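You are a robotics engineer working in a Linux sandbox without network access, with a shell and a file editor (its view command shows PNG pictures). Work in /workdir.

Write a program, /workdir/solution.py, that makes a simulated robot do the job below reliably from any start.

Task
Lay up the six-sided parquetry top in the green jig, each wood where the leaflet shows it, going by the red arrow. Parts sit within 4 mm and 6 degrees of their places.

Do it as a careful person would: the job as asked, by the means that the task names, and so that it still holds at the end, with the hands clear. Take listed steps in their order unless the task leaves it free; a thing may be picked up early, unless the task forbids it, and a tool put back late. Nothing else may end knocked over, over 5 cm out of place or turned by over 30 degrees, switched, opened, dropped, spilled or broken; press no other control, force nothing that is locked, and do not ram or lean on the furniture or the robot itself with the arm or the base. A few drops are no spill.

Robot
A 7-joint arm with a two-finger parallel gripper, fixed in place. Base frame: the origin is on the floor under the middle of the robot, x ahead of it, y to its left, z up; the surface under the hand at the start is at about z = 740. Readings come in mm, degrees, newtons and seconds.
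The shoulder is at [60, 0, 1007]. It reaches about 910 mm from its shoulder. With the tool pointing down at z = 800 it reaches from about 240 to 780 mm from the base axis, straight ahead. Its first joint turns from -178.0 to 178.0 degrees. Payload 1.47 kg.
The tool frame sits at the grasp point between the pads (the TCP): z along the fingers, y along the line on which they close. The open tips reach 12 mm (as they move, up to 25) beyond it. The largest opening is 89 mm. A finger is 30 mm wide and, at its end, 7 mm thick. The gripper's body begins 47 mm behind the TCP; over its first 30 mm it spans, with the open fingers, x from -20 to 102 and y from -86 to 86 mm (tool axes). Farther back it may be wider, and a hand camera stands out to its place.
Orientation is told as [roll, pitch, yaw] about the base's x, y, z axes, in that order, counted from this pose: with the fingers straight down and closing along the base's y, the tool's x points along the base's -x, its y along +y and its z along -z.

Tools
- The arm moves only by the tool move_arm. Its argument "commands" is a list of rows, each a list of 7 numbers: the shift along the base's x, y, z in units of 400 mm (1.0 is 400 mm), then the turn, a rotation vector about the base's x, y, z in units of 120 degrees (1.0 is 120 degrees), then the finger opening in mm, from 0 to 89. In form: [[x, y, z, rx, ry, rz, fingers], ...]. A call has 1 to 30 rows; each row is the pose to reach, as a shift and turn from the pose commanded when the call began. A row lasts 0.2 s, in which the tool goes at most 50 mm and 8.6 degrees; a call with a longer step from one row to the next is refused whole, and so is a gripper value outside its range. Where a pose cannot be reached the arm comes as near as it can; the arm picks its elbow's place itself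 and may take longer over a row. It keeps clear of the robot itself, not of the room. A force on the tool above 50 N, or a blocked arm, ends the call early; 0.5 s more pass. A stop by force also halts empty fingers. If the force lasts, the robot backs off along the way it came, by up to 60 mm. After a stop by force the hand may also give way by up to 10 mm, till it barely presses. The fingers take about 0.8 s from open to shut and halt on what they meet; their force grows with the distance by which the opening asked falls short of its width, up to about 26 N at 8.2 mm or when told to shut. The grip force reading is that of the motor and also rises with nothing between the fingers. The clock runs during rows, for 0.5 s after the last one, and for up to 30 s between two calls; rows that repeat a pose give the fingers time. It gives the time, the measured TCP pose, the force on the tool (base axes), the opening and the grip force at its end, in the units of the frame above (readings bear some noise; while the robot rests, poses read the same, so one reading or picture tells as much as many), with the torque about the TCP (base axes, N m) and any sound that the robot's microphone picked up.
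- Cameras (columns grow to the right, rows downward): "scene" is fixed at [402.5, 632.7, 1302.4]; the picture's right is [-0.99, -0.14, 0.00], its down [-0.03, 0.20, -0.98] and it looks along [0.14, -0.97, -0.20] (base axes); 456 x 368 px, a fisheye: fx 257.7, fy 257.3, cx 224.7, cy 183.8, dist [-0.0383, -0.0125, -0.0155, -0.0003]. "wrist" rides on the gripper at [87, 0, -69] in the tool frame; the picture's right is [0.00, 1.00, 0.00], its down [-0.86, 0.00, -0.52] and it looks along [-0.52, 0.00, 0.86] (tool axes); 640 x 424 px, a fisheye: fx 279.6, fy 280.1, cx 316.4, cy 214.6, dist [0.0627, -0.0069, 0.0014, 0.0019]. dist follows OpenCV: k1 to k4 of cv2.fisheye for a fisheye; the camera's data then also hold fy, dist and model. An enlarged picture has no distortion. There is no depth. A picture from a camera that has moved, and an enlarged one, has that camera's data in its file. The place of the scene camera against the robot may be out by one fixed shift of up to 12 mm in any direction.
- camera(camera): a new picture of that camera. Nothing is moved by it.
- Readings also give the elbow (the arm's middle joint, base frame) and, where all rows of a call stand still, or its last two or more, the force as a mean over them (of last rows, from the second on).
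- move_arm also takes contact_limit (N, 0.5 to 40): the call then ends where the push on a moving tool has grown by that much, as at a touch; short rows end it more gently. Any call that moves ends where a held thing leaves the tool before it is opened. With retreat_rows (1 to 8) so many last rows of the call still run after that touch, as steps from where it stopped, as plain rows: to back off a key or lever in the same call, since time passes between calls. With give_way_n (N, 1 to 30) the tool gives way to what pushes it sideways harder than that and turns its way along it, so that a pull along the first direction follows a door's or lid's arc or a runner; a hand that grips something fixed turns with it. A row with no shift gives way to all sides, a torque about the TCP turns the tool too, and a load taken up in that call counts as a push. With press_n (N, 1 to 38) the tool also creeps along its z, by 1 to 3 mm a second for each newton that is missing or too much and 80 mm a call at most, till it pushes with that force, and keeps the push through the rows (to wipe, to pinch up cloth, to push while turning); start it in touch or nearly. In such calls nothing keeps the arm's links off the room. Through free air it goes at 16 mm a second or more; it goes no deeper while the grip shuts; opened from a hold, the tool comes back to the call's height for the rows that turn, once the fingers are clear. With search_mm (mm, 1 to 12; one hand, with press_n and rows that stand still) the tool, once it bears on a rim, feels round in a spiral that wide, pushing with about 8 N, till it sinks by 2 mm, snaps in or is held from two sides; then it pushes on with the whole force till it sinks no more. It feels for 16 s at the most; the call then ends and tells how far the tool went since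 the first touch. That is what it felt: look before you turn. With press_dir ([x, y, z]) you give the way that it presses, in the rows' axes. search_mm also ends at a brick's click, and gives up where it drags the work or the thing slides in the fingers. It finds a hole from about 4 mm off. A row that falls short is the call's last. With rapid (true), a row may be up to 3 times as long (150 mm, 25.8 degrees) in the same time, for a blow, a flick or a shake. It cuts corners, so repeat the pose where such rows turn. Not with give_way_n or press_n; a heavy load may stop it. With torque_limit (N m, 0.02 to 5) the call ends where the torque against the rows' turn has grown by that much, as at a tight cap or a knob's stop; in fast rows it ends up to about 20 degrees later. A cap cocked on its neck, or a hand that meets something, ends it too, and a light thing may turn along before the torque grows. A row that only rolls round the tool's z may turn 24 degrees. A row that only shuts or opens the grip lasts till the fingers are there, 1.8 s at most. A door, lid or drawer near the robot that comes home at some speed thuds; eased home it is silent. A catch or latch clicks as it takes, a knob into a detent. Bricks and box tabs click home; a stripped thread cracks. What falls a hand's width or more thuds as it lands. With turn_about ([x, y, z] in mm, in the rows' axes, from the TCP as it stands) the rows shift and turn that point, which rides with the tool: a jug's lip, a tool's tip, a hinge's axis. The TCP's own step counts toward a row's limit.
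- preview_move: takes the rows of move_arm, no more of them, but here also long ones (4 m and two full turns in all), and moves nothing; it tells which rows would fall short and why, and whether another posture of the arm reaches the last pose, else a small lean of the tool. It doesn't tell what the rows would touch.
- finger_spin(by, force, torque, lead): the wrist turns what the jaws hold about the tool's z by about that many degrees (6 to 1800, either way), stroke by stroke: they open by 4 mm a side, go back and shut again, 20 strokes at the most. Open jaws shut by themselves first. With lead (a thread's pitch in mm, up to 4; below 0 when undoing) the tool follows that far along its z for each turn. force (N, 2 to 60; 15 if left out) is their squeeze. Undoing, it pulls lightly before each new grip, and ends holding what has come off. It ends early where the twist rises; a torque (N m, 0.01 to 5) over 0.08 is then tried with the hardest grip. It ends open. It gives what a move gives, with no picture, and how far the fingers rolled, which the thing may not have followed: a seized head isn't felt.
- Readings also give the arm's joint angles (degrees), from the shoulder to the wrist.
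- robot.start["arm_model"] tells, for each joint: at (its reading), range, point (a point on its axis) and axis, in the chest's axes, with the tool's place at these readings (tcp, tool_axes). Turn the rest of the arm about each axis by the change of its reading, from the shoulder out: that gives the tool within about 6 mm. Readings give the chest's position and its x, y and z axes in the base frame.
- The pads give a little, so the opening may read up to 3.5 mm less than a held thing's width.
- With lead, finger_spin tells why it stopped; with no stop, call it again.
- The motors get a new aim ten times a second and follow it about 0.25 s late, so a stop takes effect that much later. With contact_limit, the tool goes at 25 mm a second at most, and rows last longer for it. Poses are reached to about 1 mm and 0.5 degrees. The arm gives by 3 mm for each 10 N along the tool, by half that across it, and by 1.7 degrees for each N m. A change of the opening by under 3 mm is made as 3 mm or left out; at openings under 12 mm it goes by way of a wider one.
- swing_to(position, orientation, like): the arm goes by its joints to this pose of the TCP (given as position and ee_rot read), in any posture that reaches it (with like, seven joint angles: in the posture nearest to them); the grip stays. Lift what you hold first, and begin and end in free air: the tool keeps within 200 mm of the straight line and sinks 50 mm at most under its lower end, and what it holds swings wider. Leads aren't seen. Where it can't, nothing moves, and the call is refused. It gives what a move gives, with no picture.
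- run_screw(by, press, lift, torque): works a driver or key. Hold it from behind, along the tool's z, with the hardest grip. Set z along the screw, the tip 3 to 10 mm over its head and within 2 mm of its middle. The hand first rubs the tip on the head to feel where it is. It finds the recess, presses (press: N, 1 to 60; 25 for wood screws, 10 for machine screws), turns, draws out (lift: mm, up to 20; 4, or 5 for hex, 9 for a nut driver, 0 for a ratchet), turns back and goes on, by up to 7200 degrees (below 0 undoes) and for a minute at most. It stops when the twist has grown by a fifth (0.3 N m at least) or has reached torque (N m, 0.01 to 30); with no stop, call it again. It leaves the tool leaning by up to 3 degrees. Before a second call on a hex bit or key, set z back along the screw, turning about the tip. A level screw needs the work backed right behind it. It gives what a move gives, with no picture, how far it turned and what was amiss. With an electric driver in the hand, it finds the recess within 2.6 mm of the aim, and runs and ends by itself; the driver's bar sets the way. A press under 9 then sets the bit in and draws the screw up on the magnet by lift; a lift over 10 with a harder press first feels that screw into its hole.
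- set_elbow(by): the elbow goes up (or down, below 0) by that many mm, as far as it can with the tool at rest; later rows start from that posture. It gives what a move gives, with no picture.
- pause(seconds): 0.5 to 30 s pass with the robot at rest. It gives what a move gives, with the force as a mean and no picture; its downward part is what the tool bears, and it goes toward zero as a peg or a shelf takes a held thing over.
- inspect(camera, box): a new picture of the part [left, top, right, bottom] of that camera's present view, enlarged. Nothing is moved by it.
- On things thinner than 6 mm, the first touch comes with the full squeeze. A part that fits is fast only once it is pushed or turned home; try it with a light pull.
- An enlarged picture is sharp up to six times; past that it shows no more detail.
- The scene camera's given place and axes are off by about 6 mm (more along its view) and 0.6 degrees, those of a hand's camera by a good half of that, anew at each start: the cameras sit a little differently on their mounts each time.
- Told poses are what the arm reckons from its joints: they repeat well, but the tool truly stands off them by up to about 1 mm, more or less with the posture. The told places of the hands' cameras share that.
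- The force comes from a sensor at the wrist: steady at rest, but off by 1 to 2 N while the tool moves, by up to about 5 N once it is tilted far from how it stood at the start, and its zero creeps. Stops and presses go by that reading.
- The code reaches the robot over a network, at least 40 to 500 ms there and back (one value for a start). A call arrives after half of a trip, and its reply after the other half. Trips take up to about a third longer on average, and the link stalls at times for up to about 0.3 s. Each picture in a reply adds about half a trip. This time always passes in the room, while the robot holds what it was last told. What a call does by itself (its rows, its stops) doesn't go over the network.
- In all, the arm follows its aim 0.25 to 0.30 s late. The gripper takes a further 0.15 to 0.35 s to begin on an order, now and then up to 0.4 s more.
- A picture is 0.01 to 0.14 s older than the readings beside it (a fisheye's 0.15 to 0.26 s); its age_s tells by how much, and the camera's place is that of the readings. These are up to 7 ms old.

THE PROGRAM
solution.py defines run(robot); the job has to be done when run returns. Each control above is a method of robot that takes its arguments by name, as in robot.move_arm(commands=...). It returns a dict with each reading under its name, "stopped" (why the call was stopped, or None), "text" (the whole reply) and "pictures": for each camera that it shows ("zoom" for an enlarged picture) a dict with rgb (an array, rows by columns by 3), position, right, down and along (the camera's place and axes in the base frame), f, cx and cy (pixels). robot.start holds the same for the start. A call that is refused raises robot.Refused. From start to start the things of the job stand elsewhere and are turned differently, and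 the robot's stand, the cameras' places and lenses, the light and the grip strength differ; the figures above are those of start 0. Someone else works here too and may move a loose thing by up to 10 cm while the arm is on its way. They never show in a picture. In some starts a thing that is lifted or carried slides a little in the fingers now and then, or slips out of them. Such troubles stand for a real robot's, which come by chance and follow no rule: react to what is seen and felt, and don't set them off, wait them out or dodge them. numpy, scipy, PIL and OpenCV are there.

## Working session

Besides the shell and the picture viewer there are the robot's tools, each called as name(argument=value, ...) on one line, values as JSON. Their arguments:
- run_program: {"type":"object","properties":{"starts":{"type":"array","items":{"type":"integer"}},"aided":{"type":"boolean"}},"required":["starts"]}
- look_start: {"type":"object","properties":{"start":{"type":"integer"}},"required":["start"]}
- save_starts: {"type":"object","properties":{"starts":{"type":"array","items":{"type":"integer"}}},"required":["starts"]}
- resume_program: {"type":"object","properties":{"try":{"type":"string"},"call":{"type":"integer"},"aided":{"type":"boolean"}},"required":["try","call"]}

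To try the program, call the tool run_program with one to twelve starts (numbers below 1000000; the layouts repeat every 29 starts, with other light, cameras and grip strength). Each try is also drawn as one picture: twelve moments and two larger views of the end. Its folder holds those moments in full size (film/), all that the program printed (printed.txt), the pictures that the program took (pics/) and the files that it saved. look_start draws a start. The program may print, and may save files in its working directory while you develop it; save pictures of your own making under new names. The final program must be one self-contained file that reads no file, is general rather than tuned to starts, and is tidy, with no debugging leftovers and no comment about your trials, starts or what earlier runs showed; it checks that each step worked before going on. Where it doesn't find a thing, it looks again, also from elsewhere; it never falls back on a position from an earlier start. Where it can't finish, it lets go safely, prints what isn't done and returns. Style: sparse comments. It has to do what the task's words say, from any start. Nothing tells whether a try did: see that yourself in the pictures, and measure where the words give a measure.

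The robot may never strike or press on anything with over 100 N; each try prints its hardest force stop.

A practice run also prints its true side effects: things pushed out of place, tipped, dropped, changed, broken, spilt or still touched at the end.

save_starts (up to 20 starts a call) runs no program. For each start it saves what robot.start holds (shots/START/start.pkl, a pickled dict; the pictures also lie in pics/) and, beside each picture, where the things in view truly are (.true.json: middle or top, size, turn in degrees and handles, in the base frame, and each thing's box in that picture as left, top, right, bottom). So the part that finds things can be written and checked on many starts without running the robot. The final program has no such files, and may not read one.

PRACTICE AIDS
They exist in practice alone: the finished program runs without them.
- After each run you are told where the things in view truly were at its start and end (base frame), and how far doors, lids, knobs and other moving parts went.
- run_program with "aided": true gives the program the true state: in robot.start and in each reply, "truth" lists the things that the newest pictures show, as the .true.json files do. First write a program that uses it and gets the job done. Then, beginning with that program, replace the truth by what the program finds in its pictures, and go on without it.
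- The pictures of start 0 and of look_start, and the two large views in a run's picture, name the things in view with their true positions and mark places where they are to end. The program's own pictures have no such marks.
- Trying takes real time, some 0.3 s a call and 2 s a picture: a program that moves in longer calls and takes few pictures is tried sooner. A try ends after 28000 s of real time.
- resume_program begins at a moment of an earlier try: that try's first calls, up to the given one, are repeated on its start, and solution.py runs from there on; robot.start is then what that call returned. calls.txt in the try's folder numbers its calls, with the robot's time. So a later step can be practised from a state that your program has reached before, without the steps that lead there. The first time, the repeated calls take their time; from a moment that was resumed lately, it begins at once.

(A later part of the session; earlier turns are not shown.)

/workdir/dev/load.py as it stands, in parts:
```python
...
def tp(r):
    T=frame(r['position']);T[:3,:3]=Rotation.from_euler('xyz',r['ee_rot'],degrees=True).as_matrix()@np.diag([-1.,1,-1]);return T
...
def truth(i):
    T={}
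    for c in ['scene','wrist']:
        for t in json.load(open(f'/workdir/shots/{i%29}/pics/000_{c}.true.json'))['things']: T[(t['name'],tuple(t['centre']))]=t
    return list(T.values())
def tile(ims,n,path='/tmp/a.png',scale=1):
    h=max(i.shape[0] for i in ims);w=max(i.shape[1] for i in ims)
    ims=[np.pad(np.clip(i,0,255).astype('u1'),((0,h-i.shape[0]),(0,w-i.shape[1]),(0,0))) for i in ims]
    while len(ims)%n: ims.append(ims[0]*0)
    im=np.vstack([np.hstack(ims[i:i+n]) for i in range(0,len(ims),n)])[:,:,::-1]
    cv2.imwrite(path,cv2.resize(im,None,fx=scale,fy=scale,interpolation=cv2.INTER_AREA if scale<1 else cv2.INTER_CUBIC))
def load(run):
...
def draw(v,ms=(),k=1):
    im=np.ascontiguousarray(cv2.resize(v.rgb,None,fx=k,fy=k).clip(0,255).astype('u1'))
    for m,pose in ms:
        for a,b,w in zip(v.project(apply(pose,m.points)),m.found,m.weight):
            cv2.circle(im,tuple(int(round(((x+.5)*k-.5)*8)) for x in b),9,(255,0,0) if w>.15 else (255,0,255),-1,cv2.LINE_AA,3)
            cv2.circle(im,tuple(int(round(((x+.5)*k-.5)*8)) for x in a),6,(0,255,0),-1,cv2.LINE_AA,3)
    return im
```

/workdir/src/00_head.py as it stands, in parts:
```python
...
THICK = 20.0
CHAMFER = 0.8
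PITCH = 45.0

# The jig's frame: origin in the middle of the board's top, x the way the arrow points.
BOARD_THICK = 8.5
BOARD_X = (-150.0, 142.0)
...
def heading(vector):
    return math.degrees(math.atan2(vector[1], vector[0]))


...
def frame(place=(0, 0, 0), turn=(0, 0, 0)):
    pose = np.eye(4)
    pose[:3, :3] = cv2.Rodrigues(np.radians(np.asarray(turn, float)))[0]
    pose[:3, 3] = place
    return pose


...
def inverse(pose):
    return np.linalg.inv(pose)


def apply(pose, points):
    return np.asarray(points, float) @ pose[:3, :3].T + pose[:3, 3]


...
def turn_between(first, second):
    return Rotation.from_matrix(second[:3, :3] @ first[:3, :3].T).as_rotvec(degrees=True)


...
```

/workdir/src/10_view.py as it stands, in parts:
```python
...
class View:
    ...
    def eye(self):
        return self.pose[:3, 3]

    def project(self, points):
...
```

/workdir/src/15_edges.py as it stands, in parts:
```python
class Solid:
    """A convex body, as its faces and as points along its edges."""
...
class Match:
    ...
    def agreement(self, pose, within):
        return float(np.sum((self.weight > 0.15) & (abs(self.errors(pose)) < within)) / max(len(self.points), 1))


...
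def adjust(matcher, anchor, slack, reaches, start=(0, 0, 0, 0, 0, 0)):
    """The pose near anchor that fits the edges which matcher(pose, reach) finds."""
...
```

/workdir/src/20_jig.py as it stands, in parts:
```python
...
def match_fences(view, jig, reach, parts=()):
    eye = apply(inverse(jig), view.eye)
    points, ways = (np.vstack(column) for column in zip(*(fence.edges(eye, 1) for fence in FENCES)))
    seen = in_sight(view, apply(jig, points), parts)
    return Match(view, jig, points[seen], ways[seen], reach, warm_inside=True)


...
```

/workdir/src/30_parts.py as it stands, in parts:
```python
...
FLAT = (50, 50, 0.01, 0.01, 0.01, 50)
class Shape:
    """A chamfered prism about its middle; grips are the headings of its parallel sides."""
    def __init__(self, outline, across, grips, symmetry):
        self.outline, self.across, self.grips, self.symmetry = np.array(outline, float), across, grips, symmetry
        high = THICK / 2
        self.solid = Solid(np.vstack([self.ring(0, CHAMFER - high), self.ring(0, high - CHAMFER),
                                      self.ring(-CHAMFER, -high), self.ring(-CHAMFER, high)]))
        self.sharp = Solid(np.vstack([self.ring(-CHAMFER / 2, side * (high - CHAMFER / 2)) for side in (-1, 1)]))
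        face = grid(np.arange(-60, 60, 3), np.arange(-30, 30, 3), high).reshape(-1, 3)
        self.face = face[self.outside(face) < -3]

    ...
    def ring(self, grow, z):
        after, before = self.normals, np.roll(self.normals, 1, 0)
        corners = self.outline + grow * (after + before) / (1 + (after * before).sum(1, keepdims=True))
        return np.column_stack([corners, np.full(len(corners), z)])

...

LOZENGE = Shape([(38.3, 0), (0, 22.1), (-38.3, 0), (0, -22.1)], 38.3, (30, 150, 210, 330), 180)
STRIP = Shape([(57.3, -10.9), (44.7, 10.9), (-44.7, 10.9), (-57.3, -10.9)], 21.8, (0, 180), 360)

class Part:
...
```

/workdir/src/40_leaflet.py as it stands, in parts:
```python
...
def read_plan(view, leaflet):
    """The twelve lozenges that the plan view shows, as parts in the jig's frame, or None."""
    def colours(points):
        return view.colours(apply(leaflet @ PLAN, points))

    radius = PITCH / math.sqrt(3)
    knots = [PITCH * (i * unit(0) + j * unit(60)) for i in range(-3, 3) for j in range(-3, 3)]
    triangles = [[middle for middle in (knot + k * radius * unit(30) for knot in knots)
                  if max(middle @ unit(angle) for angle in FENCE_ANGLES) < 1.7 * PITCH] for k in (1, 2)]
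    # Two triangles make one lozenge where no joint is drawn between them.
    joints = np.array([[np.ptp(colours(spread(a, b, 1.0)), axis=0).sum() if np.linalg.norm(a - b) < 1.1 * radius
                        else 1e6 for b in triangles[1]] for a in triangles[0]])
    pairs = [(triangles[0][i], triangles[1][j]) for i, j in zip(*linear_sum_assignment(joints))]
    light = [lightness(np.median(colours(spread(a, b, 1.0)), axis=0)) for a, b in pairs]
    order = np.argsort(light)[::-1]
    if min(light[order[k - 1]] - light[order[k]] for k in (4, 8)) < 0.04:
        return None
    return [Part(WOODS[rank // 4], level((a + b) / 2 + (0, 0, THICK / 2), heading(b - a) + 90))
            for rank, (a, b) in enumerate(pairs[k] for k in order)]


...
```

View /tmp/a.png

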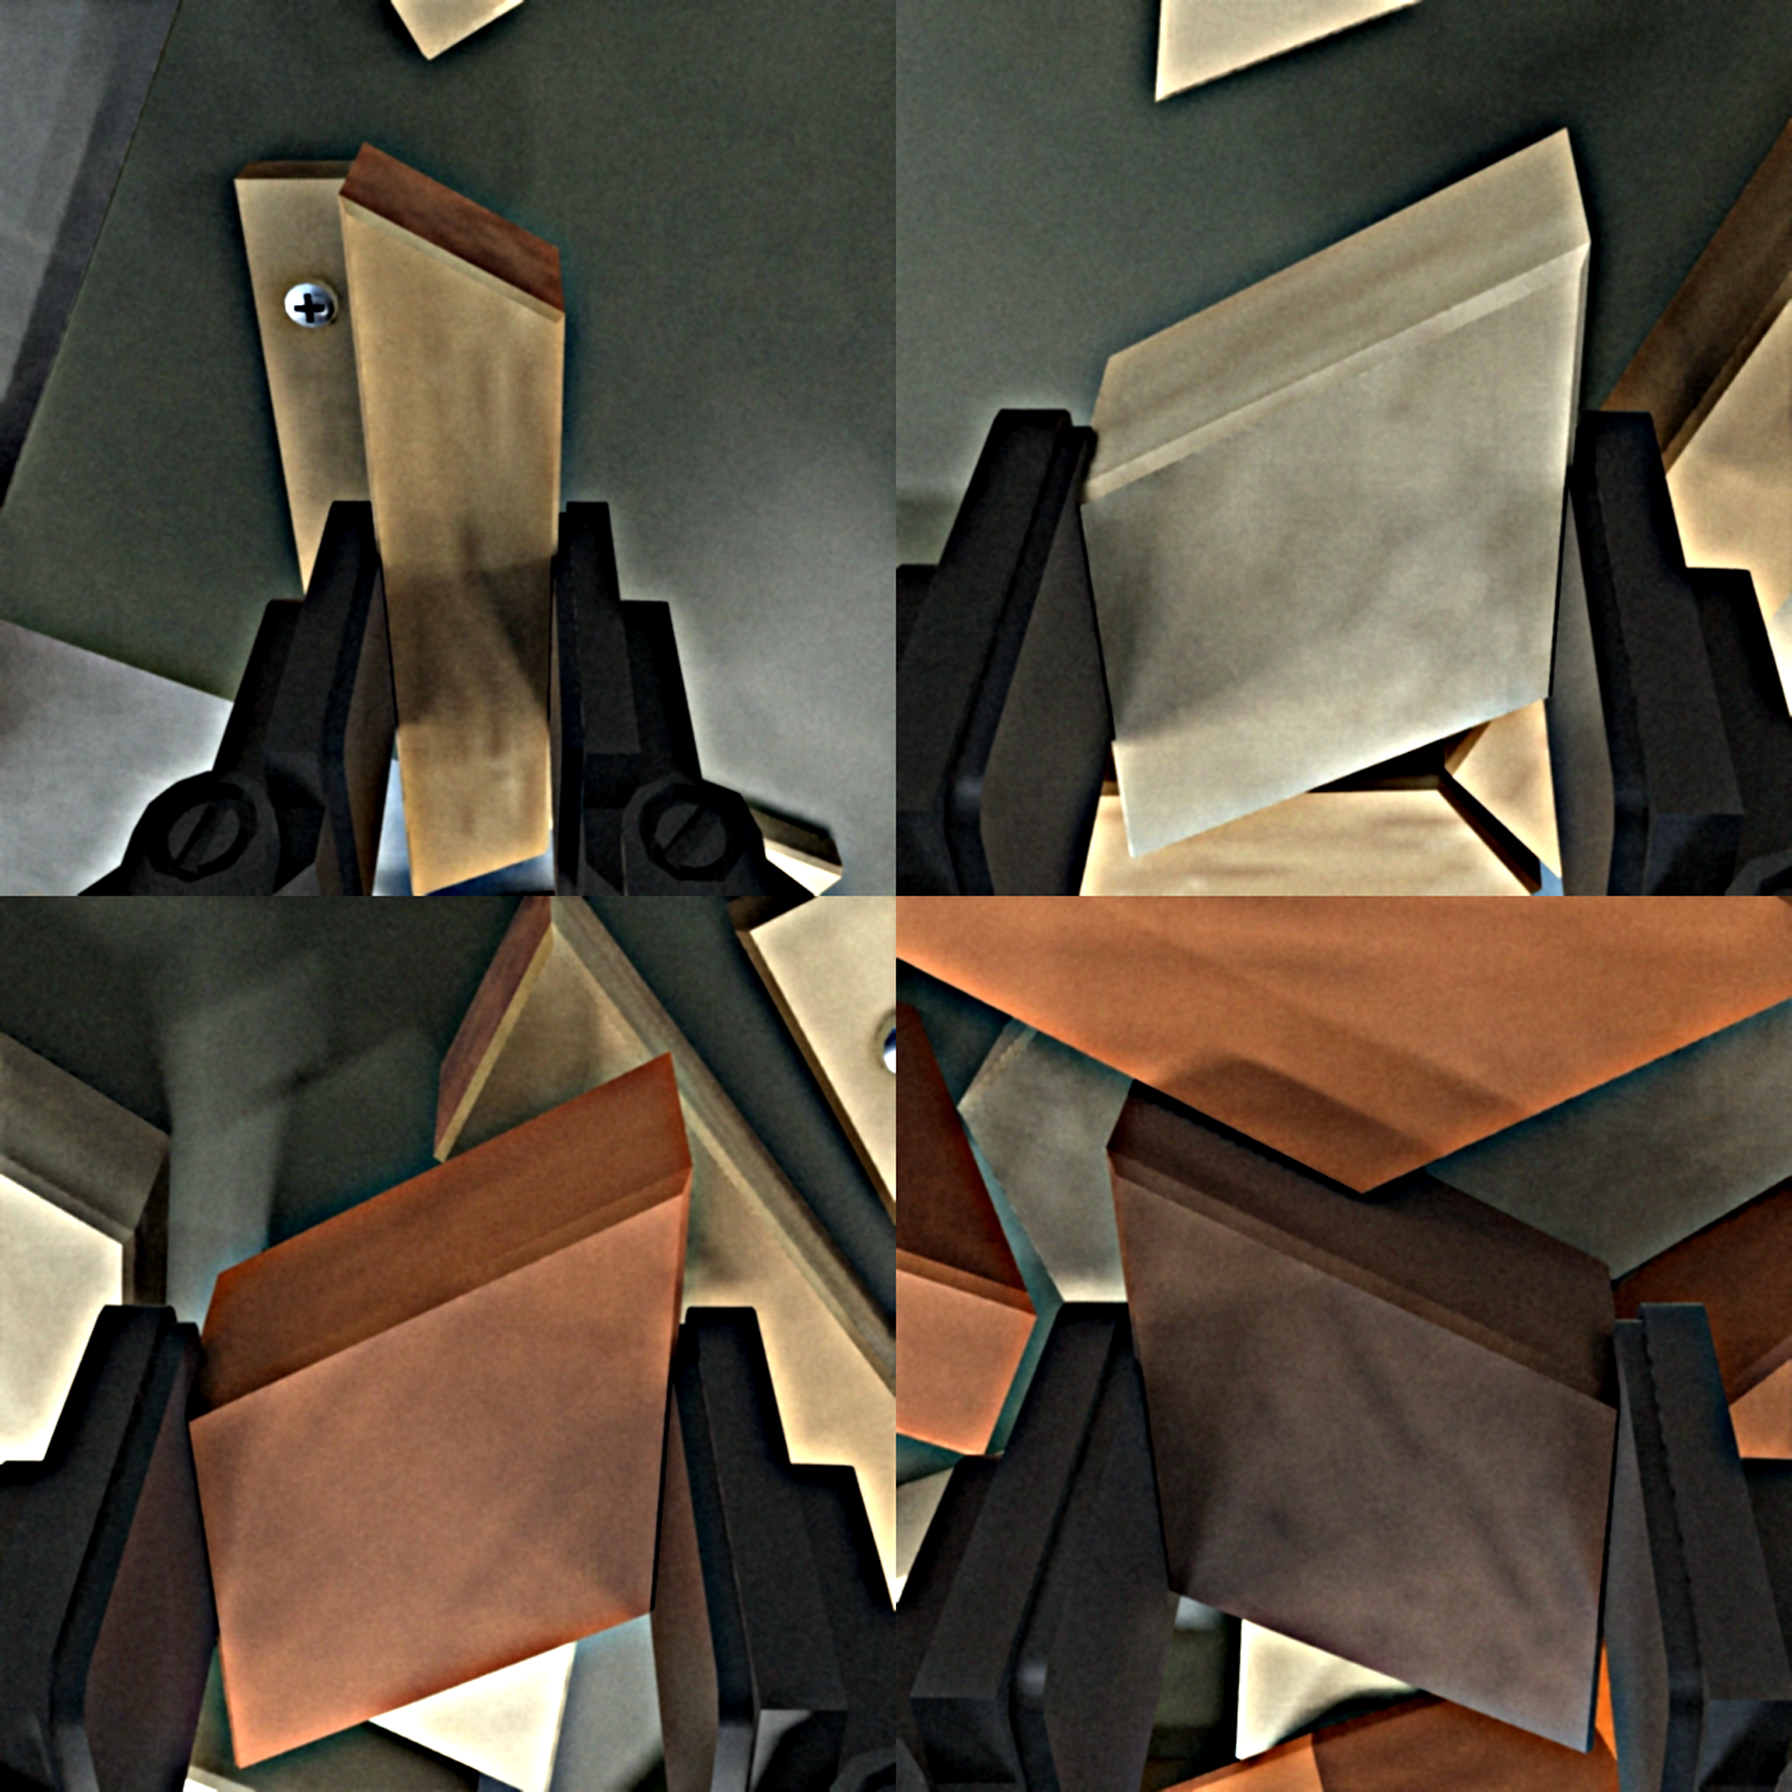

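```bash
cd /workdir && cat > dev/t10.py <<'EOF'
exec(open('/workdir/dev/load.py').read())
K,V=load('009_start20')
M=[k for k in K if k['tag']=='cal'][0]['M']
H=[k for k in K if k['tag']=='held']
k=H[7];v=k['view'](M)
px=(np.array([(1564,129),(1589,240),(1580,262),(1110,358),(1086,501),(1543,698),(1132,856),(1548,692)])-(896,0)+.5)/1.4-.5
print(v.project(apply(k['P'],LOZENGE.ring(0,10)))*1.4+(896,0))
pr=v.project(apply(k['P'],LOZENGE.ring(0,10)))
idx=[np.linalg.norm(pr-p,axis=1).argmin() for p in px];print(idx)
for across in (38.2,38.4,38.6,38.9):
  def res(x):
    sh=Shape([(across,0),(0,across/3**.5),(-across,0),(0,-across/3**.5)],across,(),0)
    c,h=x[6:8]
    R=[sh.ring(0,h-10),sh.ring(0,10-h),sh.ring(-c,10)]
    P=np.array([R[r][i] for r,i in zip((0,1,2,0,2,2,2,1),idx)])
    return (v.project(apply(k['P']@frame(x[:3],x[3:6]),P))-px).ravel()
  r=least_squares(res,[0]*6+[1,3]);print(across,r.x,abs(r.fun).max())
k=H[0];v=k['view'](M)
px=(np.array([(364,143),(339,192),(344,208),(558,249),(564,310),(559,321),(549,850)])+.5)/1.4-.5
pr=v.project(apply(k['P'],STRIP.ring(0,10)))
idx=[np.linalg.norm(pr-p,axis=1).argmin() for p in px];print(idx)
for across in (21.4,21.6,22):
  def res(x):
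    L=x[8];l=L-across/3**.5
    sh=Shape([(L,-across/2),(l,across/2),(-l,across/2),(-L,-across/2)],across,(),0)
    c,h=x[6:8]
    R=[sh.ring(0,h-10),sh.ring(0,10-h),sh.ring(-c,10)]
    P=np.array([R[r][i] for r,i in zip((0,1,2,0,1,2,2),idx)])
    return (v.project(apply(k['P']@frame(x[:3],x[3:6]),P))-px).ravel()
  r=least_squares(res,[0]*6+[1,3,57]);print(across,r.x,abs(r.fun).max())
import collections
print(collections.Counter((t['name'],str(t.get('size'))) for i in range(29) for t in truth(i)).most_common(12))
print(truth(0)[0])
EOF
python3 dev/t10.py
```

```text
[[1591.38  266.89]
 [1072.8   513.87]
 [1131.14  877.51]
 [1558.19  711.24]]
[np.int64(0), np.int64(0), np.int64(0), np.int64(1), np.int64(1), np.int64(3), np.int64(2), np.int64(3)]
38.2 [ 0.43  0.65 -0.78 -0.2   1.3  -0.81  0.81  1.08] 2.6034988364832543
38.4 [ 0.05  0.47 -1.22 -0.19  1.29 -0.81  0.82  1.05] 2.484962462347653
38.6 [-0.32  0.29 -1.65 -0.19  1.28 -0.8   0.83  1.02] 2.511394598024765
38.9 [-0.89  0.02 -2.3  -0.19  1.26 -0.79  0.84  0.97] 2.604391631175133
[np.int64(3), np.int64(3), np.int64(3), np.int64(2), np.int64(2), np.int64(2), np.int64(1)]
21.4 [-2.19  0.11  3.13 -0.16 -0.44 -0.03  0.59  1.69 55.96] 0.2864537875961446
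21.6 [-1.22  0.06  2.19 -0.11 -0.29 -0.03  0.6   1.67 56.69] 0.36976151483924014
22 [ 0.75 -0.04  0.32 -0.03  0.   -0.02  0.61  1.64 58.15] 0.5340440994342543
[(('mitred border strip', '[115.0, 22.0, 20.0]'), 174), (('maple lozenge', '[77.0, 44.0, 20.0]'), 116), (('cherry lozenge', '[77.0, 44.0, 20.0]'), 116), (('walnut lozenge', '[77.0, 44.0, 20.0]'), 58)]
{'name': 'mitred border strip', 'centre': [666.0, 170.0, 750.0], 'size': [115.0, 22.0, 20.0], 'yaw': 107.0, 'tilt': 0, 'foot_top_z': [740.0, 760.0], 'box': [515, 241, 569, 272]}
```

```bash
cd /workdir && cat > dev/t9.py <<'EOF'
exec(open('/workdir/dev/load.py').read())
K,V=load('009_start20')
M=[k for k in K if k['tag']=='cal'][0]['M']
H=[k for k in K if k['tag']=='held']
im=H[7]['view'](M).rgb
ims=[]
for c in [(478,95),(492,178),(150,255),(134,350),(464,496),(168,608)]:
    x0,y0=c[0]-30,min(c[1]-30,580)
    p=cv2.resize(im[y0:y0+60,x0:x0+60],None,fx=8,fy=8,interpolation=cv2.INTER_CUBIC)
    p=(p-p.min())/(p.max()-p.min());ims.append(255*p**1.5);print(x0,y0)
tile(ims,3)
EOF
python3 dev/t9.py
```

```text
448 65
462 148
120 225
104 320
434 466
138 578
```

View /tmp/a.png

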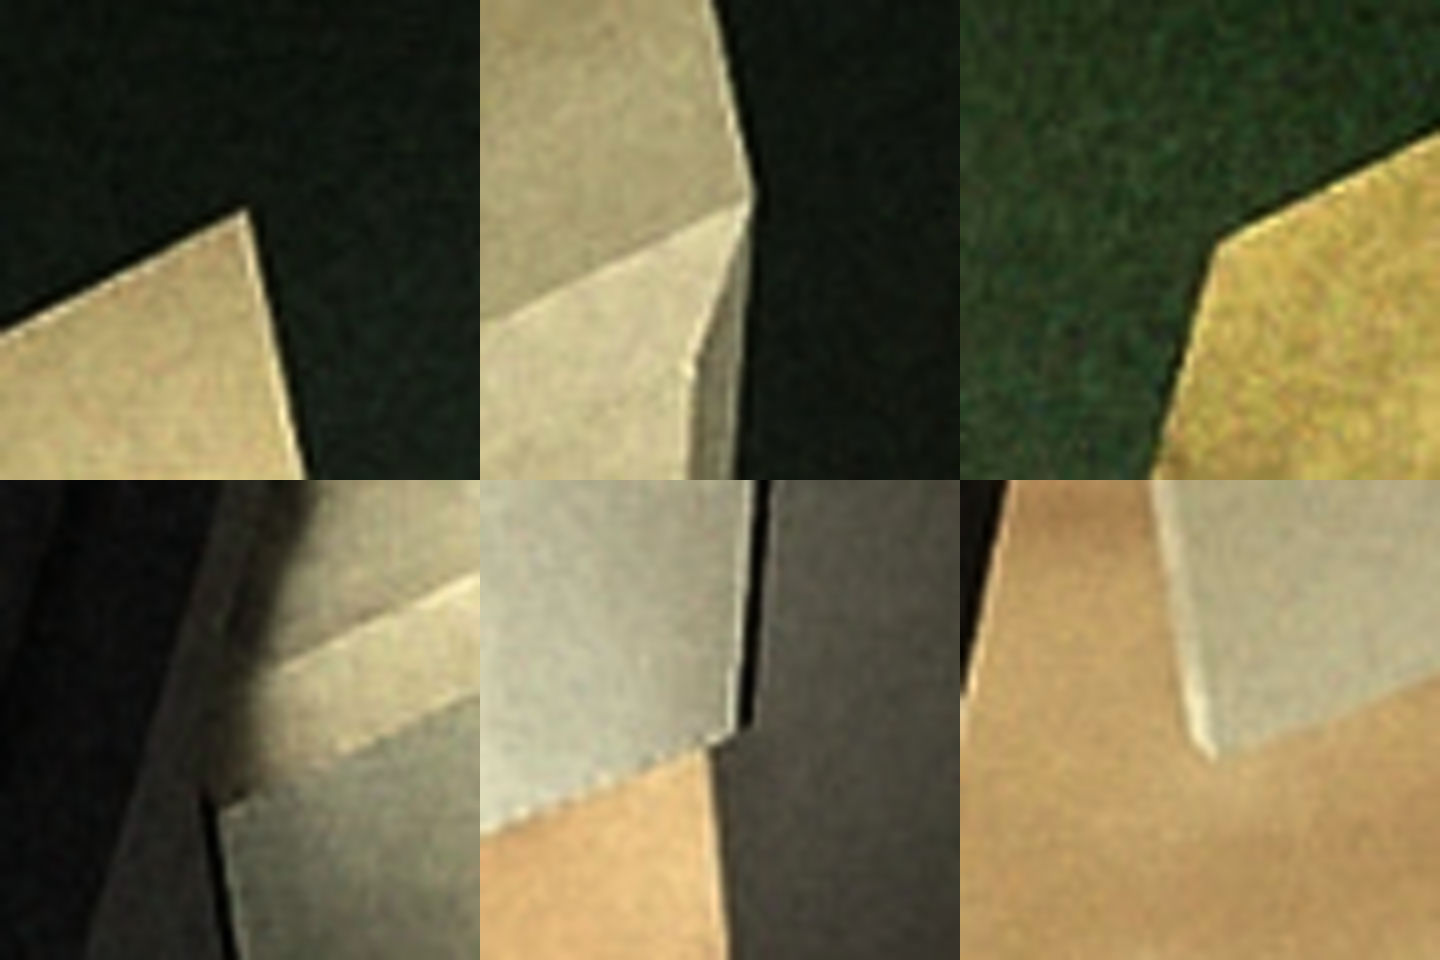

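```bash
cd /workdir && cat > dev/t10.py <<'EOF'
exec(open('/workdir/dev/load.py').read())
K,V=load('009_start20')
M=[k for k in K if k['tag']=='cal'][0]['M']
H=[k for k in K if k['tag']=='held']
k=H[7];v=k['view'](M)
px=np.array([(478.6,91),(496.25,172.75),(488.5,194.5),(152.25,255.4),(131.25,361.9),(465.9,497.6),(170.25,613.25),(166.75,610.5)])-.5
idx=[0,0,0,1,1,3,2,2]
for across in (38.2,38.4,38.6,38.9):
 for sep in (0,1):
  def res(x):
    sh=Shape([(across,0),(0,across/3**.5),(-across,0),(0,-across/3**.5)],across,(),0)
    c,h=x[6:8]
    R=[sh.ring(0,(x[8] if sep else h)-10),sh.ring(0,10-h),sh.ring(-c,10)]
    P=np.array([R[r][i] for r,i in zip((0,1,2,0,2,2,2,1),idx)])
    return (v.project(apply(k['P']@frame(x[:3],x[3:6]),P))-px).ravel()
  r=least_squares(res,[0]*6+[1,3,3]);T=inverse(v.tool)@k['P']@frame(r.x[:3],r.x[3:6]);print(across,r.x,abs(r.fun).max(),T[:3,3],T[:3,2]*57)
EOF
python3 dev/t10.py; grep -n "^#" runs/009_start20/log.txt | grep -E "held|H0" | cut -c1-170
```

```text
38.2 [ 1.5   1.08  0.52  0.41 -0.29 -0.19  0.85  1.42  3.  ] 0.7027478282849984 [ 1.84 -0.18 23.84] [ -0.45   0.21 -57.  ]
38.2 [ 1.49  1.07  0.51  0.41 -0.27 -0.2   0.85  1.44  1.39] 0.6722574395580239 [ 1.82 -0.18 23.85] [ -0.44   0.22 -57.  ]
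38.4 [ 1.14  0.9   0.11  0.39 -0.32 -0.17  0.86  1.39  3.  ] 0.7778352757804896 [ 1.44 -0.21 24.26] [ -0.47   0.18 -57.  ]
38.4 [ 1.09  0.88  0.07  0.41 -0.27 -0.2   0.85  1.44  1.3 ] 0.6722582076670278 [ 1.38 -0.22 24.29] [ -0.44   0.22 -57.  ]
38.6 [ 0.78  0.73 -0.31  0.38 -0.35 -0.16  0.86  1.36  3.  ] 0.8525107200044602 [ 1.04 -0.24 24.67] [ -0.49   0.15 -57.  ]
38.6 [ 0.69  0.69 -0.37  0.41 -0.27 -0.2   0.85  1.45  1.2 ] 0.6722566714466609 [ 0.94 -0.25 24.73] [ -0.44   0.22 -57.  ]
38.9 [ 0.24  0.47 -0.93  0.36 -0.4  -0.14  0.87  1.31  3.  ] 0.9637588761443965 [ 0.44 -0.28 25.29] [ -0.52   0.11 -57.  ]
38.9 [ 0.09  0.4  -1.03  0.41 -0.27 -0.2   0.86  1.46  1.05] 0.6722570011766038 [ 0.28 -0.3  25.39] [ -0.44   0.22 -57.  ]
66:#55 H0 [-1.72, -0.3, 2.8, -0.2, 0.3, -0.08]
71:#59 held [-0.33, 0.03, 1.64, -0.39, -1.86, 0.23] 1.0 59 tool [0.39, -1.86, -0.23] [0.33, 0.03, 23.55]
92:#74 H0 [-0.71, 1.94, -0.11, 0.0, 0.3, 0.04]
97:#78 held [0.49, 0.18, -0.82, 0.07, -2.01, 0.18] 1.0 61 tool [-0.07, -2.01, -0.18] [-0.49, 0.18, 26.01]
118:#93 H0 [0.31, -1.99, -0.21, 0.1, 0.3, 0.07]
123:#97 held [1.37, 0.2, -0.83, 0.35, -2.1, 0.24] 1.0 59 tool [-0.35, -2.1, -0.24] [-1.37, 0.2, 26.02]
144:#112 H0 [-0.8, 1.28, 0.18, -0.1, -0.6, -0.0]
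149:#116 held [-1.76, 0.1, -1.65, -0.1, -1.76, -0.23] 0.93 58 tool [-0.1, 1.76, 0.23] [-1.76, -0.1, 26.84]
170:#131 H0 [1.73, -0.91, -0.09, -0.1, -0.5, -0.26]
175:#135 held [1.4, -0.2, -0.8, -0.93, 1.05, 0.02] 0.98 61 tool [-0.93, -1.05, -0.02] [1.4, 0.2, 25.99]
196:#150 H0 [0.33, -1.19, -8.61, 0.2, -0.2, -0.03]
201:#154 held [2.85, 0.89, -1.06, -3.54, 1.09, -0.39] 0.76 74 tool [-3.54, -1.09, 0.39] [2.85, -0.89, 26.25]
222:#169 H0 [0.4, -1.78, -0.04, 0.1, 0.17, 0.2]
227:#173 held [1.78, -0.85, 0.13, 0.69, 1.1, -1.19] 0.87 67 tool [-0.05, 1.3, 1.19] [-1.97, 0.15, 24.23]
248:#188 H0 [1.66, 2.07, 0.18, 0.37, -0.25, 0.14]
253:#192 held [0.67, 0.48, -0.69, -2.14, 1.88, -0.43] 0.87 76 tool [-0.91, -2.7, 0.43] [0.82, -0.08, 25.06]
274:#207 H0 [1.81, -1.34, -0.32, -0.25, -0.43, -0.13]
279:#211 held [1.61, -0.72, -0.49, -1.16, -0.04, -0.28] 0.96 67 tool [-0.99, 0.62, 0.28] [1.76, -0.18, 24.85]
300:#226 H0 [2.08, 1.4, -0.13, -0.1, -0.17, -0.15]
305:#230 held [0.64, -0.09, 0.29, -0.85, -0.17, -0.3] 0.93 67 tool [-0.65, 0.57, 0.3] [0.6, -0.24, 24.07]
326:#245 H0 [1.85, -1.37, -0.14, -0.1, 0.17, 0.02]
331:#249 held [1.27, 0.66, -0.33, -0.51, 0.75, -0.2] 0.93 74 tool [0.06, 0.9, 0.2] [-1.43, -0.06, 24.69]
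352:#264 H0 [0.92, 1.39, -0.43, 0.14, -0.04, 0.08]
357:#268 held [0.72, 0.52, -0.43, 0.59, -0.43, -0.26] 0.97 76 tool [0.3, 0.67, 0.26] [0.89, -0.09, 24.79]
378:#283 H0 [1.26, -0.27, 0.26, 0.0, -0.0, -0.33]
383:#287 held [0.82, 0.49, 0.43, 0.31, -0.79, -0.24] 0.9 77 tool [-0.12, 0.84, 0.24] [0.96, -0.01, 23.93]
404:#302 H0 [0.72, 2.64, 0.18, 0.37, -0.25, -0.24]
409:#306 held [1.98, 1.13, 2.18, 5.84, -7.17, 0.35] 0.92 71 tool [-1.48, -9.13, -0.35] [-2.27, -0.01, 22.18]
430:#321 H0 [-0.11, -0.36, -0.34, -0.09, 0.05, 0.11]
435:#325 held [-0.92, 0.72, -1.09, -1.08, 0.35, -0.56] 0.95 73 tool [-1.11, 0.24, 0.56] [-1.16, -0.17, 25.45]
456:#340 H0 [1.33, -1.92, 2.79, -0.51, -0.28, 0.24]
461:#344 held [1.49, -0.64, 5.38, -0.77, -2.57, 0.64] 0.66 65 tool [0.61, 2.61, -0.64] [1.61, -0.19, 18.99]
482:#359 H0 [0.04, -0.0, -1.44, -0.09, 0.05, -0.04]
487:#363 held [-1.47, 0.73, -0.07, -2.66, -2.63, 1.47] 0.81 67 tool [-0.99, 3.61, -1.47] [-1.64, 0.1, 24.43]
508:#378 H0 [1.14, -1.29, -0.03, -0.06, -0.31, -0.16]
513:#382 held [-0.15, 0.24, 1.9, 1.5, 1.62, 0.93] 0.99 68 tool [0.49, -2.16, -0.93] [-0.25, -0.13, 22.47]
```

```bash
cd /workdir && cat > dev/t11.py <<'EOF'
exec(open('/workdir/dev/load.py').read())
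f=open('/workdir/runs/009_start20/calls.pkl','rb');n=0
while True:
    try: name,k,r=pickle.load(f)
    except EOFError: break
    if name=='keep': continue
    if name=='start':
        aim=tp(r);print({a:np.round(b,2).tolist() for a,b in r['arm_model'].items()});print(r['joint angles']);continue
    n+=1
    if 'position' not in r: continue
    if name=='swing_to': aim=tp(dict(position=k['position'],ee_rot=k['orientation']))
    else:
        c=np.array(k['commands'][-1]);p=aim[:3,3]+400*c[:3];aim=frame(turn=120*c[3:6])@aim;aim[:3,3]=p
    T=tp(r)
    if r['stopped']: aim[2,3]=T[2,3]
    if n<40 or 68<n<100: print(n,name[:5],len(k.get('commands',[])),T[:3,3],T[:3,3]-aim[:3,3],turn_between(aim,T),np.round(r['joint angles']).astype(int),np.round(r['elbow']).astype(int),'STOP' if r['stopped'] else '')
    if n in(4,40): print(r['text'][:900])
EOF
python3 dev/t11.py
```

```text
Traceback (most recent call last):
  File "/workdir/dev/t11.py", line 8, in <module>
    aim=tp(r);print({a:np.round(b,2).tolist() for a,b in r['arm_model'].items()});print(r['joint angles']);continue
                       ~~~~~~~~^^^^^
numpy._core._exceptions._UFuncOutputCastingError: Cannot cast ufunc 'multiply' output from dtype('float64') to dtype('bool') with casting rule 'same_kind'
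```

```bash
cd /workdir && sed -i "s/print({a:np.round(b,2).tolist() for a,b in r\['arm_model'\].items()})/print(r['arm_model'])/" dev/t11.py && python3 dev/t11.py
```

```text
{'at': [-106.82, -45.56, 63.26, 120.08, 39.86, 85.91, 124.04], 'range': [[-175.0, 175.0], [-116.0, 118.0], [-175.0, 175.0], [-3.0, 181.0], [-175.0, 175.0], [-95.0, 178.0], [-175.0, 175.0]], 'point': [[60.0, 0.0, 0.0], [60.0, 0.0, 0.0], [120.5, 200.2, 205.2], [160.6, 170.8, 222.0], [395.0, -88.3, 256.5], [395.0, -88.3, 256.5], [437.6, -151.1, 159.3]], 'axis': [[0.0, 0.0, 1.0], [0.9572, -0.2893, 0.0], [0.2066, 0.6834, 0.7002], [0.6116, 0.4684, -0.6376], [0.5573, -0.8271, -0.073], [0.8294, 0.5587, 0.0021], [0.0008, 0.0025, -1.0]], 'slides': [False, False, False, False, False, False, False], 'tcp': [437.7, -150.8, 9.5], 'tool_axes': [[-1.0, 0.0013, -0.0008], [0.0013, 1.0, 0.0025], [0.0008, 0.0025, -1.0]]}
[-106.8, -45.6, 63.3, 120.1, 39.9, 85.9, 124.0]
1 swing 0 [ 519.   -11.  1034.2] [-0.02  0.42 -0.23] [-0.    0.    0.05] [-31 -19  26 129  12  51  -9] [  27   47 1299] 
3 move_ 7 [427.5   9.4 803.6] [-0.39  0.4  -0.1 ] [0.  0.  0.1] [-29  -2  31 150   2  32  -1] [ 105    5 1301] 
4 move_ 17 [427.9   9.1 774. ] [0.01 0.1  0.  ] [0.  0.  0.1] [-29   5  30 150  -5  26   4] [ 134  -11 1295] STOP
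time_s: 8.9
position: [427.9, 9.1, 774.0]
ee_rot: [0.0, 0.0, -178.5]
wrist_force: [-0.4, -0.2, 1.1]
torque: [0.02, 0.02, 0.01]
gripper_width: 22.1
grasp_force: 0.0
joint angles: [-29.2, 4.7, 29.8, 150.1, -5.3, 25.8, 3.9]
elbow: [133.9, -11.0, 1295.1]
joints allow a turn about the tool's z of: [170.0, -220.0]
chest position: [0.1, -0.0, 1007.1]
chest axes: [[1.0, 0.0, 0.0], [0.0, 1.0, 0.0], [0.0, 0.0, 1.0]]
stopped in row 12: the force on the tool changed by as much as was asked; the commanded pose now lies on the row's line, as far along as the tool got
5 move_ 2 [427.8   9.5 843.5] [-0.09  0.5  -0.21] [ 0.01 -0.3   0.1 ] [-28  -9  30 148   7  40  -5] [  72   23 1303] 
6 move_ 6 [408.8   7.3 924.9] [-0.6   0.18  0.1 ] [0.08 0.1  0.05] [-12 -42  19 171  30  21 -20] [ -93   48 1258] 
8 move_ 6 [411.4   6.9 849.5] [ 0.07 -0.27 -0.  ] [-0.19 -0.3   0.1 ] [-27 -13  29 151   9  41  -8] [  51   33 1303] 
10 move_ 10 [418.1  22.3 849.3] [ 0.08 -0.12 -0.2 ] [0.17 0.1  0.  ] [-36 -13  40 149  13  42  52] [  59   43 1301] 
12 move_ 10 [434.4  23.8 849.6] [-0.18 -0.46  0.1 ] [ 0.05  0.09 -0.2 ] [-45 -10  49 146  12  42 113] [  74   41 1301] 
14 move_ 11 [417.   24.6 844.9] [-0.01  0.52  0.1 ] [-0.  -0.   0.1] [-41 -23  60 158 -22  28  96] [  21   94 1287] 
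16 move_ 18 [420.7  -7.9 844.7] [ 0.43  0.06 -0.1 ] [ 0.05 -0.12 -0.05] [ 60 -57 -86 155 -47  36 -46] [ -14 -238 1170] 
18 move_ 11 [437.9  -4.7 849.7] [ 0.14 -0.28  0.2 ] [-0.09 -0.05  0.  ] [ 84 -49 -81 141 -56  64 -81] [  90 -219 1206] 
20 move_ 10 [421.2  -6.3 849.8] [-0.   -0.04  0.3 ] [-0.09  0.05  0.  ] [ 76 -38 -76 146 -46  55 -28] [  67 -176 1247] 
22 move_ 14 [492.5 -73.6 907.3] [ 0.13  0.09 -0.19] [0.1  0.18 0.06] [-18  -8   9 168   0 -30   2] [  73    4 1304] 
25 move_ 17 [ 512.  -401.7  989.7] [-0.32 -0.29 -0.14] [ 0.05 -0.13  0.14] [-166  -50  101   83   38   78   52] [ 297    4 1187] 
27 move_ 7 [ 504.2 -166.6  989.7] [-0.25  0.17 -0.14] [ 0.   -0.   -0.11] [-115  -48   79  112   36   75   58] [ 197  170 1209] 
29 move_ 7 [490.3  67.  990.1] [-0.09  0.1   0.26] [-0.1  -0.19 -0.17] [-83 -57  73 116  40  83  67] [  82  241 1181] 
31 move_ 7 [476.  296.9 989.9] [-0.07  0.45  0.06] [ 0.02 -0.09 -0.27] [-77 -60  82  95  45  92  80] [  54  255 1161] 
33 move_ 7 [468.1 505.7 990. ] [  0.41 -18.22   0.16] [ 0.09  0.04 -0.64] [-114  -67  104   20   55  112  109] [ 217  231 1110] 
35 move_ 15 [649.6 261.1 837. ] [  1.02 -18.52  -0.2 ] [ 0.67  0.2  -0.73] [-101  -50  120  110  104   28  -71] [ 149  229 1175] 
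37 move_ 2 [649.4 261.8 837.4] [  0.82 -17.82   0.2 ] [ 0.28  0.13 -0.76] [-100  -50  120  110  103   28  -71] [ 148  230 1174] 
38 move_ 1 [649.5 260.6 798. ] [  0.92 -19.02   0.8 ] [ 0.25  0.01 -0.82] [-102  -55  123  109  112   28  -76] [ 158  241 1151] 
39 move_ 9 [649.1 261.4 787.6] [  0.52 -18.22   0.  ] [ 0.28  0.13 -0.76] [-103  -56  124  108  113   28  -77] [ 162  242 1147] STOP
time_s: 68.2
position: [603.8, 240.0, 776.7]
ee_rot: [-0.4, 40.0, -155.6]
wrist_force: [0.2, 0.1, -0.1]
torque: [0.0, 0.03, 0.0]
gripper_width: 0.0
grasp_force: 18.5
joint angles: [-97.1, -52.9, 121.8, 118.2, 122.0, 28.7, -86.4]
elbow: [135.1, 243.0, 1162.1]
joints allow a turn about the tool's z of: [330.0, -120.0]
chest position: [0.1, -0.0, 1007.1]
chest axes: [[1.0, 0.0, 0.0], [0.0, 1.0, 0.0], [0.0, 0.0, 1.0]]
70 move_ 23 [ 520.  -184.   825.2] [  0.3  -17.78  -0.29] [ 0.2  -0.05 -0.77] [-152  -26  128  120   28   47 -132] [ 217   36 1257] 
72 move_ 1 [ 519.1 -183.8  791.3] [  0.09 -17.52  -0.19] [ 0.01 -0.06 -0.78] [-156  -29  133  121   32   42 -135] [ 234   35 1246] 
73 move_ 4 [ 519.1 -184.2  775.4] [  0.09 -17.92  -0.09] [ 0.01 -0.06 -0.78] [-158  -31  135  121   34   41 -137] [ 244   36 1239] 
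74 move_ 2 [ 519.1 -184.2  775.6] [  0.09 -17.92   0.11] [ 0.01 -0.06 -0.78] [-158  -31  135  121   34   41 -137] [ 243   36 1239] 
75 move_ 2 [ 519.  -184.4  820.3] [ -0.01 -18.12  -0.19] [ 0.01 -0.06 -0.78] [-153  -26  128  121   28   46 -133] [ 219   36 1256] 
76 move_ 13 [423.5  88.9 824.4] [  0.75 -18.07   0.41] [ 0.04 -0.1  -0.57] [-68 -24  84 145  37  44 -13] [  66  127 1276] 
77 move_ 3 [423.7  88.8 810. ] [  0.95 -18.17   0.01] [ 0.04 -0.1  -0.47] [-73 -23  89 146  37  41 -13] [  77  123 1277] 
80 move_ 2 [422.7  89.  807.8] [  0.37 -18.12  -0.01] [-0.21  0.11 -0.49] [-71 -23  88 148  38  38 -13] [  73  124 1277] 
81 move_ 12 [423.4  88.9 786.4] [  1.07 -18.22   1.59] [-0.11  0.51 -0.38] [-81 -22 100 147  40  34 -15] [  93  124 1276] 
82 move_ 2 [423.2  88.8 786.4] [  0.87 -18.32   1.59] [-0.11  0.61 -0.38] [-81 -22  99 147  40  34 -15] [  93  124 1276] 
83 move_ 2 [422.8  88.9 829.3] [  0.47 -18.22  -0.51] [-0.01  0.01 -0.38] [-63 -24  79 147  36  42 -13] [  56  123 1278] 
84 move_ 3 [423.9  89.3 804.7] [  1.15 -17.67  -0.3 ] [-0.16 -0.   -0.88] [-75 -21  92 146  34  39 -11] [  84  115 1280] 
85 move_ 8 [422.9  88.9 792.8] [  0.15 -18.07   0.  ] [-0.16 -0.   -0.88] [-80 -20  98 146  35  36 -11] [  93  115 1279] STOP
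86 move_ 2 [423.8  89.3 833.4] [  1.05 -17.67   0.41] [-0.16 -0.1  -0.78] [-65 -23  80 145  33  44 -10] [  62  116 1281] 
87 move_ 4 [386.6   6.6 888.2] [  0.03 -17.92  -0.47] [ 0.14 -0.11 -0.77] [-40 -44  46 162  45  44 -30] [ -49  143 1244] 
89 move_ 12 [575.2 138.9 825.1] [  0.54 -18.26  -0.38] [ 0.05  0.18 -0.78] [-108  -47  112  109   51   62   56] [ 176  203 1192] 
91 move_ 1 [576.4 138.8 791.3] [  0.28 -17.87  -0.18] [-0.02  0.05 -0.7 ] [-110  -50  115  109   55   59   54] [ 186  209 1177] 
92 move_ 4 [576.3 138.4 775.7] [  0.18 -18.27   0.22] [-0.02  0.05 -0.7 ] [-111  -52  117  109   56   58   54] [ 191  212 1171] 
93 move_ 2 [576.3 138.4 775.7] [  0.18 -18.27   0.22] [ 0.01 -0.04 -0.8 ] [-111  -52  117  109   56   58   54] [ 191  212 1171] 
94 move_ 2 [576.3 139.2 820.6] [  0.18 -17.47   0.12] [-0.02  0.05 -0.7 ] [-108  -48  112  109   52   62   56] [ 178  205 1188] 
95 move_ 19 [345.8  45.3 823.7] [  0.65 -17.89  -0.28] [-0.08 -0.14 -0.86] [-36 -29  51 162  33  43 -75] [  -8  100 1279] 
96 move_ 3 [345.   45.5 809.6] [ -0.15 -17.69  -0.38] [-0.02 -0.05 -0.96] [-37 -26  53 163  33  38 -74] [   6   93 1285] 
99 move_ 2 [346.   45.  807.7] [  0.67 -18.56  -0.14] [-0.25  0.17 -0.72] [-36 -25  51 163  35  37 -76] [  10   88 1287] 
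```

```bash
cd /workdir && python3 - <<'EOF'
import re
p='src/00_head.py';s=open(p).read()
s=s.replace("CHAMFER = 0.8\n","BEVEL_IN, BEVEL_HIGH = 0.8, 1.5\n").replace("BOARD_THICK = 8.5","BOARD_THICK = 9.0");open(p,'w').write(s)
p='src/30_parts.py';s=open(p).read()
s=s.replace("""        self.solid = Solid(np.vstack([self.ring(0, CHAMFER - high), self.ring(0, high - CHAMFER),
                                      self.ring(-CHAMFER, -high), self.ring(-CHAMFER, high)]))
        self.sharp = Solid(np.vstack([self.ring(-CHAMFER / 2, side * (high - CHAMFER / 2)) for side in (-1, 1)]))
""","""        self.solid = Solid(np.vstack([self.ring(0, BEVEL_HIGH - high), self.ring(0, high - BEVEL_HIGH),
                                      self.ring(-BEVEL_IN, -high), self.ring(-BEVEL_IN, high)]))
        self.sharp = Solid(np.vstack([self.ring(-BEVEL_IN / 2, side * (high - BEVEL_HIGH / 2)) for side in (-1, 1)]))
""").replace("Shape([(38.3, 0), (0, 22.1), (-38.3, 0), (0, -22.1)], 38.3,","Shape([(38.4, 0), (0, 22.17), (-38.4, 0), (0, -22.17)], 38.4,").replace("Shape([(57.3, -10.9), (44.7, 10.9), (-44.7, 10.9), (-57.3, -10.9)], 21.8,","Shape([(57.35, -10.85), (44.82, 10.85), (-44.82, 10.85), (-57.35, -10.85)], 21.7,")
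open(p,'w').write(s)
p='src/40_leaflet.py';s=open(p).read()
s=s.replace("heading(b - a) + 90","heading(b - a)");open(p,'w').write(s)
EOF
cat > dev/t12.py <<'EOF'
exec(open('/workdir/dev/load.py').read())
def six(T): return np.r_[T[:3,3],turn_between(np.eye(4),T)]
K,V=load('009_start20')
c=[k for k in K if k['tag']=='cal'][0];M=c['M'];J=c['J'];print(six(M),six(J))
ims=[]
for n in (7,9,11,13,15,17,19,21):
    v=V[n](M);P,m=adjust(lambda p,r:match_fences(v,p,r),J,FLAT,(4,3,2,1.2));print('cal',six(P)-six(J),m.agreement(P,.5),len(m.points))
laid=[]
for k in K:
    if k['tag'] in('hover','top'):
        v=k['view'](M)
        if k['tag']=='top': laid.append(Part(k['kind'],k['P']))
        parts=laid+[Part(k['kind'],k['P'])]
        P,m=adjust(lambda p,r:match_fences(v,p,r,parts),J,FLAT,(4,3,2,1.2));print(k['tag'],six(P)-six(J),round(m.agreement(P,.5),2),len(m.points),np.round(k['view'].last['joint angles']))
        if len(ims)<18: ims.append(draw(v,[(m,P)],2))
tile([ims[8],ims[16]],1)
EOF
python3 dev/t12.py
```

```text
[ 7.61  0.52 -0.63 -0.31 -0.16  0.2 ] [423.88   0.58 748.8    0.     0.    -0.57]
cal [-0.18 -0.12 -0.    0.   -0.   -0.02] 0.9872340425531915 470
cal [ 0.23 -0.19 -0.    0.   -0.   -0.05] 0.9938650306748467 489
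cal [-0.17  0.18 -0.   -0.    0.    0.01] 0.9728033472803347 478
cal [ 0.18 -0.04  0.    0.   -0.    0.03] 0.9701492537313433 469
cal [ 0.   -0.59 -0.   -0.    0.   -0.3 ] 0.9857142857142858 420
cal [-0.09  0.27  0.    0.    0.   -0.  ] 1.0 369
cal [ 0.05 -0.06  0.    0.    0.    0.05] 0.9919839679358717 499
cal [-0.13  0.15  0.    0.    0.    0.11] 0.9795918367346939 490
hover [ 0.28  0.53 -0.    0.    0.   -0.03] 0.91 276 [-98. -51.  98. 129.  61.  62.  24.]
top [ 0.64  0.4  -0.   -0.   -0.    0.03] 0.97 458 [-63. -62.  71. 148.  52.  63.  32.]
hover [-0.55 -0.44  0.   -0.   -0.   -0.04] 0.96 234 [-73. -23.  89. 146.  37.  41. -13.]
top [-0.13 -0.23 -0.    0.   -0.   -0.04] 0.84 420 [-40. -44.  46. 162.  45.  44. -30.]
hover [ 0.1  -1.38  0.    0.   -0.   -0.07] 0.97 190 [-37. -26.  53. 163.  33.  38. -74.]
top [ 0.85 -0.16 -0.    0.   -0.   -0.03] 1.0 383 [-40. -25.  28. 153.  34.  50. -96.]
hover [ 1.23 -0.8  -0.    0.    0.   -0.06] 0.99 165 [-45. -22.  41. 164.  24.  36.  34.]
top [-0.29  0.15 -0.    0.    0.   -0.07] 0.86 340 [-42. -33.  55. 152.  18.  44.  57.]
hover [ 1.13  0.31 -0.   -0.   -0.    0.01] 1.0 113 [-53.  -2.  40. 148.   2.  34. -14.]
top [-0.05 -0.43 -0.    0.   -0.   -0.06] 0.99 304 [-30. -38.  35. 164.  33.  38. -22.]
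hover [ 0.2   0.48 -0.   -0.    0.    0.  ] 1.0 100 [-41.  12.  35. 134. -12.  37. -57.]
top [ 0.74  0.18  0.    0.    0.   -0.08] 0.92 265 [-41. -25.  29. 153.  35.  50. -97.]
hover [ 0.16  0.79  0.   -0.   -0.    0.02] 0.97 139 [-64.  18.  63. 135. -26.  40.  49.]
top [ 0.76  0.06 -0.    0.   -0.    0.02] 1.0 269 [-40. -42.  52. 159.  36.  42.  11.]
hover [ 0.23  0.11 -0.    0.    0.    0.03] 1.0 98 [-103.   26.   94.  147.  -42.   43.   -5.]
top [-0.49 -0.1  -0.    0.    0.    0.05] 1.0 267 [-133.   50.  123.  160.  -46.   48.   -2.]
hover [-0.32 -0.22  0.   -0.    0.   -0.06] 1.0 120 [-43.  -4.  49. 149.   5.  34.  32.]
top [-0.61 -0.24 -0.   -0.    0.   -0.03] 1.0 267 [-30. -36.  41. 160.  22.  38.  22.]
hover [ 0.35 -0.62 -0.   -0.    0.    0.05] 1.0 70 [-46. -23.  52. 162.  31.  38.   8.]
top [-0.48  0.11 -0.   -0.   -0.   -0.06] 1.0 268 [-38. -40.  49. 160.  32.  41.  15.]
hover [ 1.08  0.71  0.   -0.    0.   -0.06] 0.84 139 [-60.   5.  50. 143.  -7.  34.  28.]
top [-0.25 -0.25 -0.   -0.    0.   -0.03] 1.0 268 [-35. -39.  47. 160.  29.  40.  17.]
hover [ 0.1   0.16 -0.   -0.    0.   -0.02] 1.0 142 [-44.   4.  46. 143.  -5.  35.  36.]
top [ 0.36 -0.22 -0.    0.   -0.   -0.03] 1.0 268 [-28. -36.  40. 161.  22.  37.  23.]
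hover [ 0.37 -0.32 -0.    0.    0.   -0.04] 1.0 97 [-24. -10.  21. 157.   7.  32.  22.]
top [-0.35 -0.35 -0.    0.    0.   -0.06] 0.99 263 [-18. -31.  28. 161.   8.  34.  33.]
hover [-0.2  -0.53  0.   -0.    0.   -0.04] 1.0 122 [-21. -10.  32. 155.   9.  33.  34.]
top [-0.45 -0.1  -0.    0.    0.   -0.03] 0.96 267 [-18. -31.  29. 161.   8.  36.  33.]
hover [ 0.25  0.15 -0.    0.    0.    0.02] 1.0 143 [ -5.   2.   3. 143.  -0.  34. -32.]
top [-0.06 -0.27  0.    0.    0.   -0.06] 0.98 265 [ -4. -30.  -2. 162.  12.  36. -45.]
hover [ 0.6  -0.39  0.    0.    0.   -0.05] 1.0 112 [ -5.  -8.  -6. 155.  -1.  34. -39.]
top [ 0.18 -0.28 -0.    0.   -0.   -0.02] 1.0 267 [  1. -31.  -7. 163.   8.  36. -41.]
hover [-0.58  0.23  0.    0.   -0.   -0.03] 0.99 139 [ 14.   2.  -6. 142.   0.  35. -21.]
top [-0.32 -0.26 -0.    0.   -0.   -0.05] 1.0 265 [  7. -31. -14. 163.   1.  35. -35.]
hover [-0.07 -0.52 -0.    0.   -0.   -0.01] 0.8 133 [  7. -10.  -4. 156.  -2.  34. -25.]
top [ 0.19 -0.19 -0.    0.    0.   -0.03] 0.93 265 [  6. -31. -12. 163.   3.  35. -36.]
```

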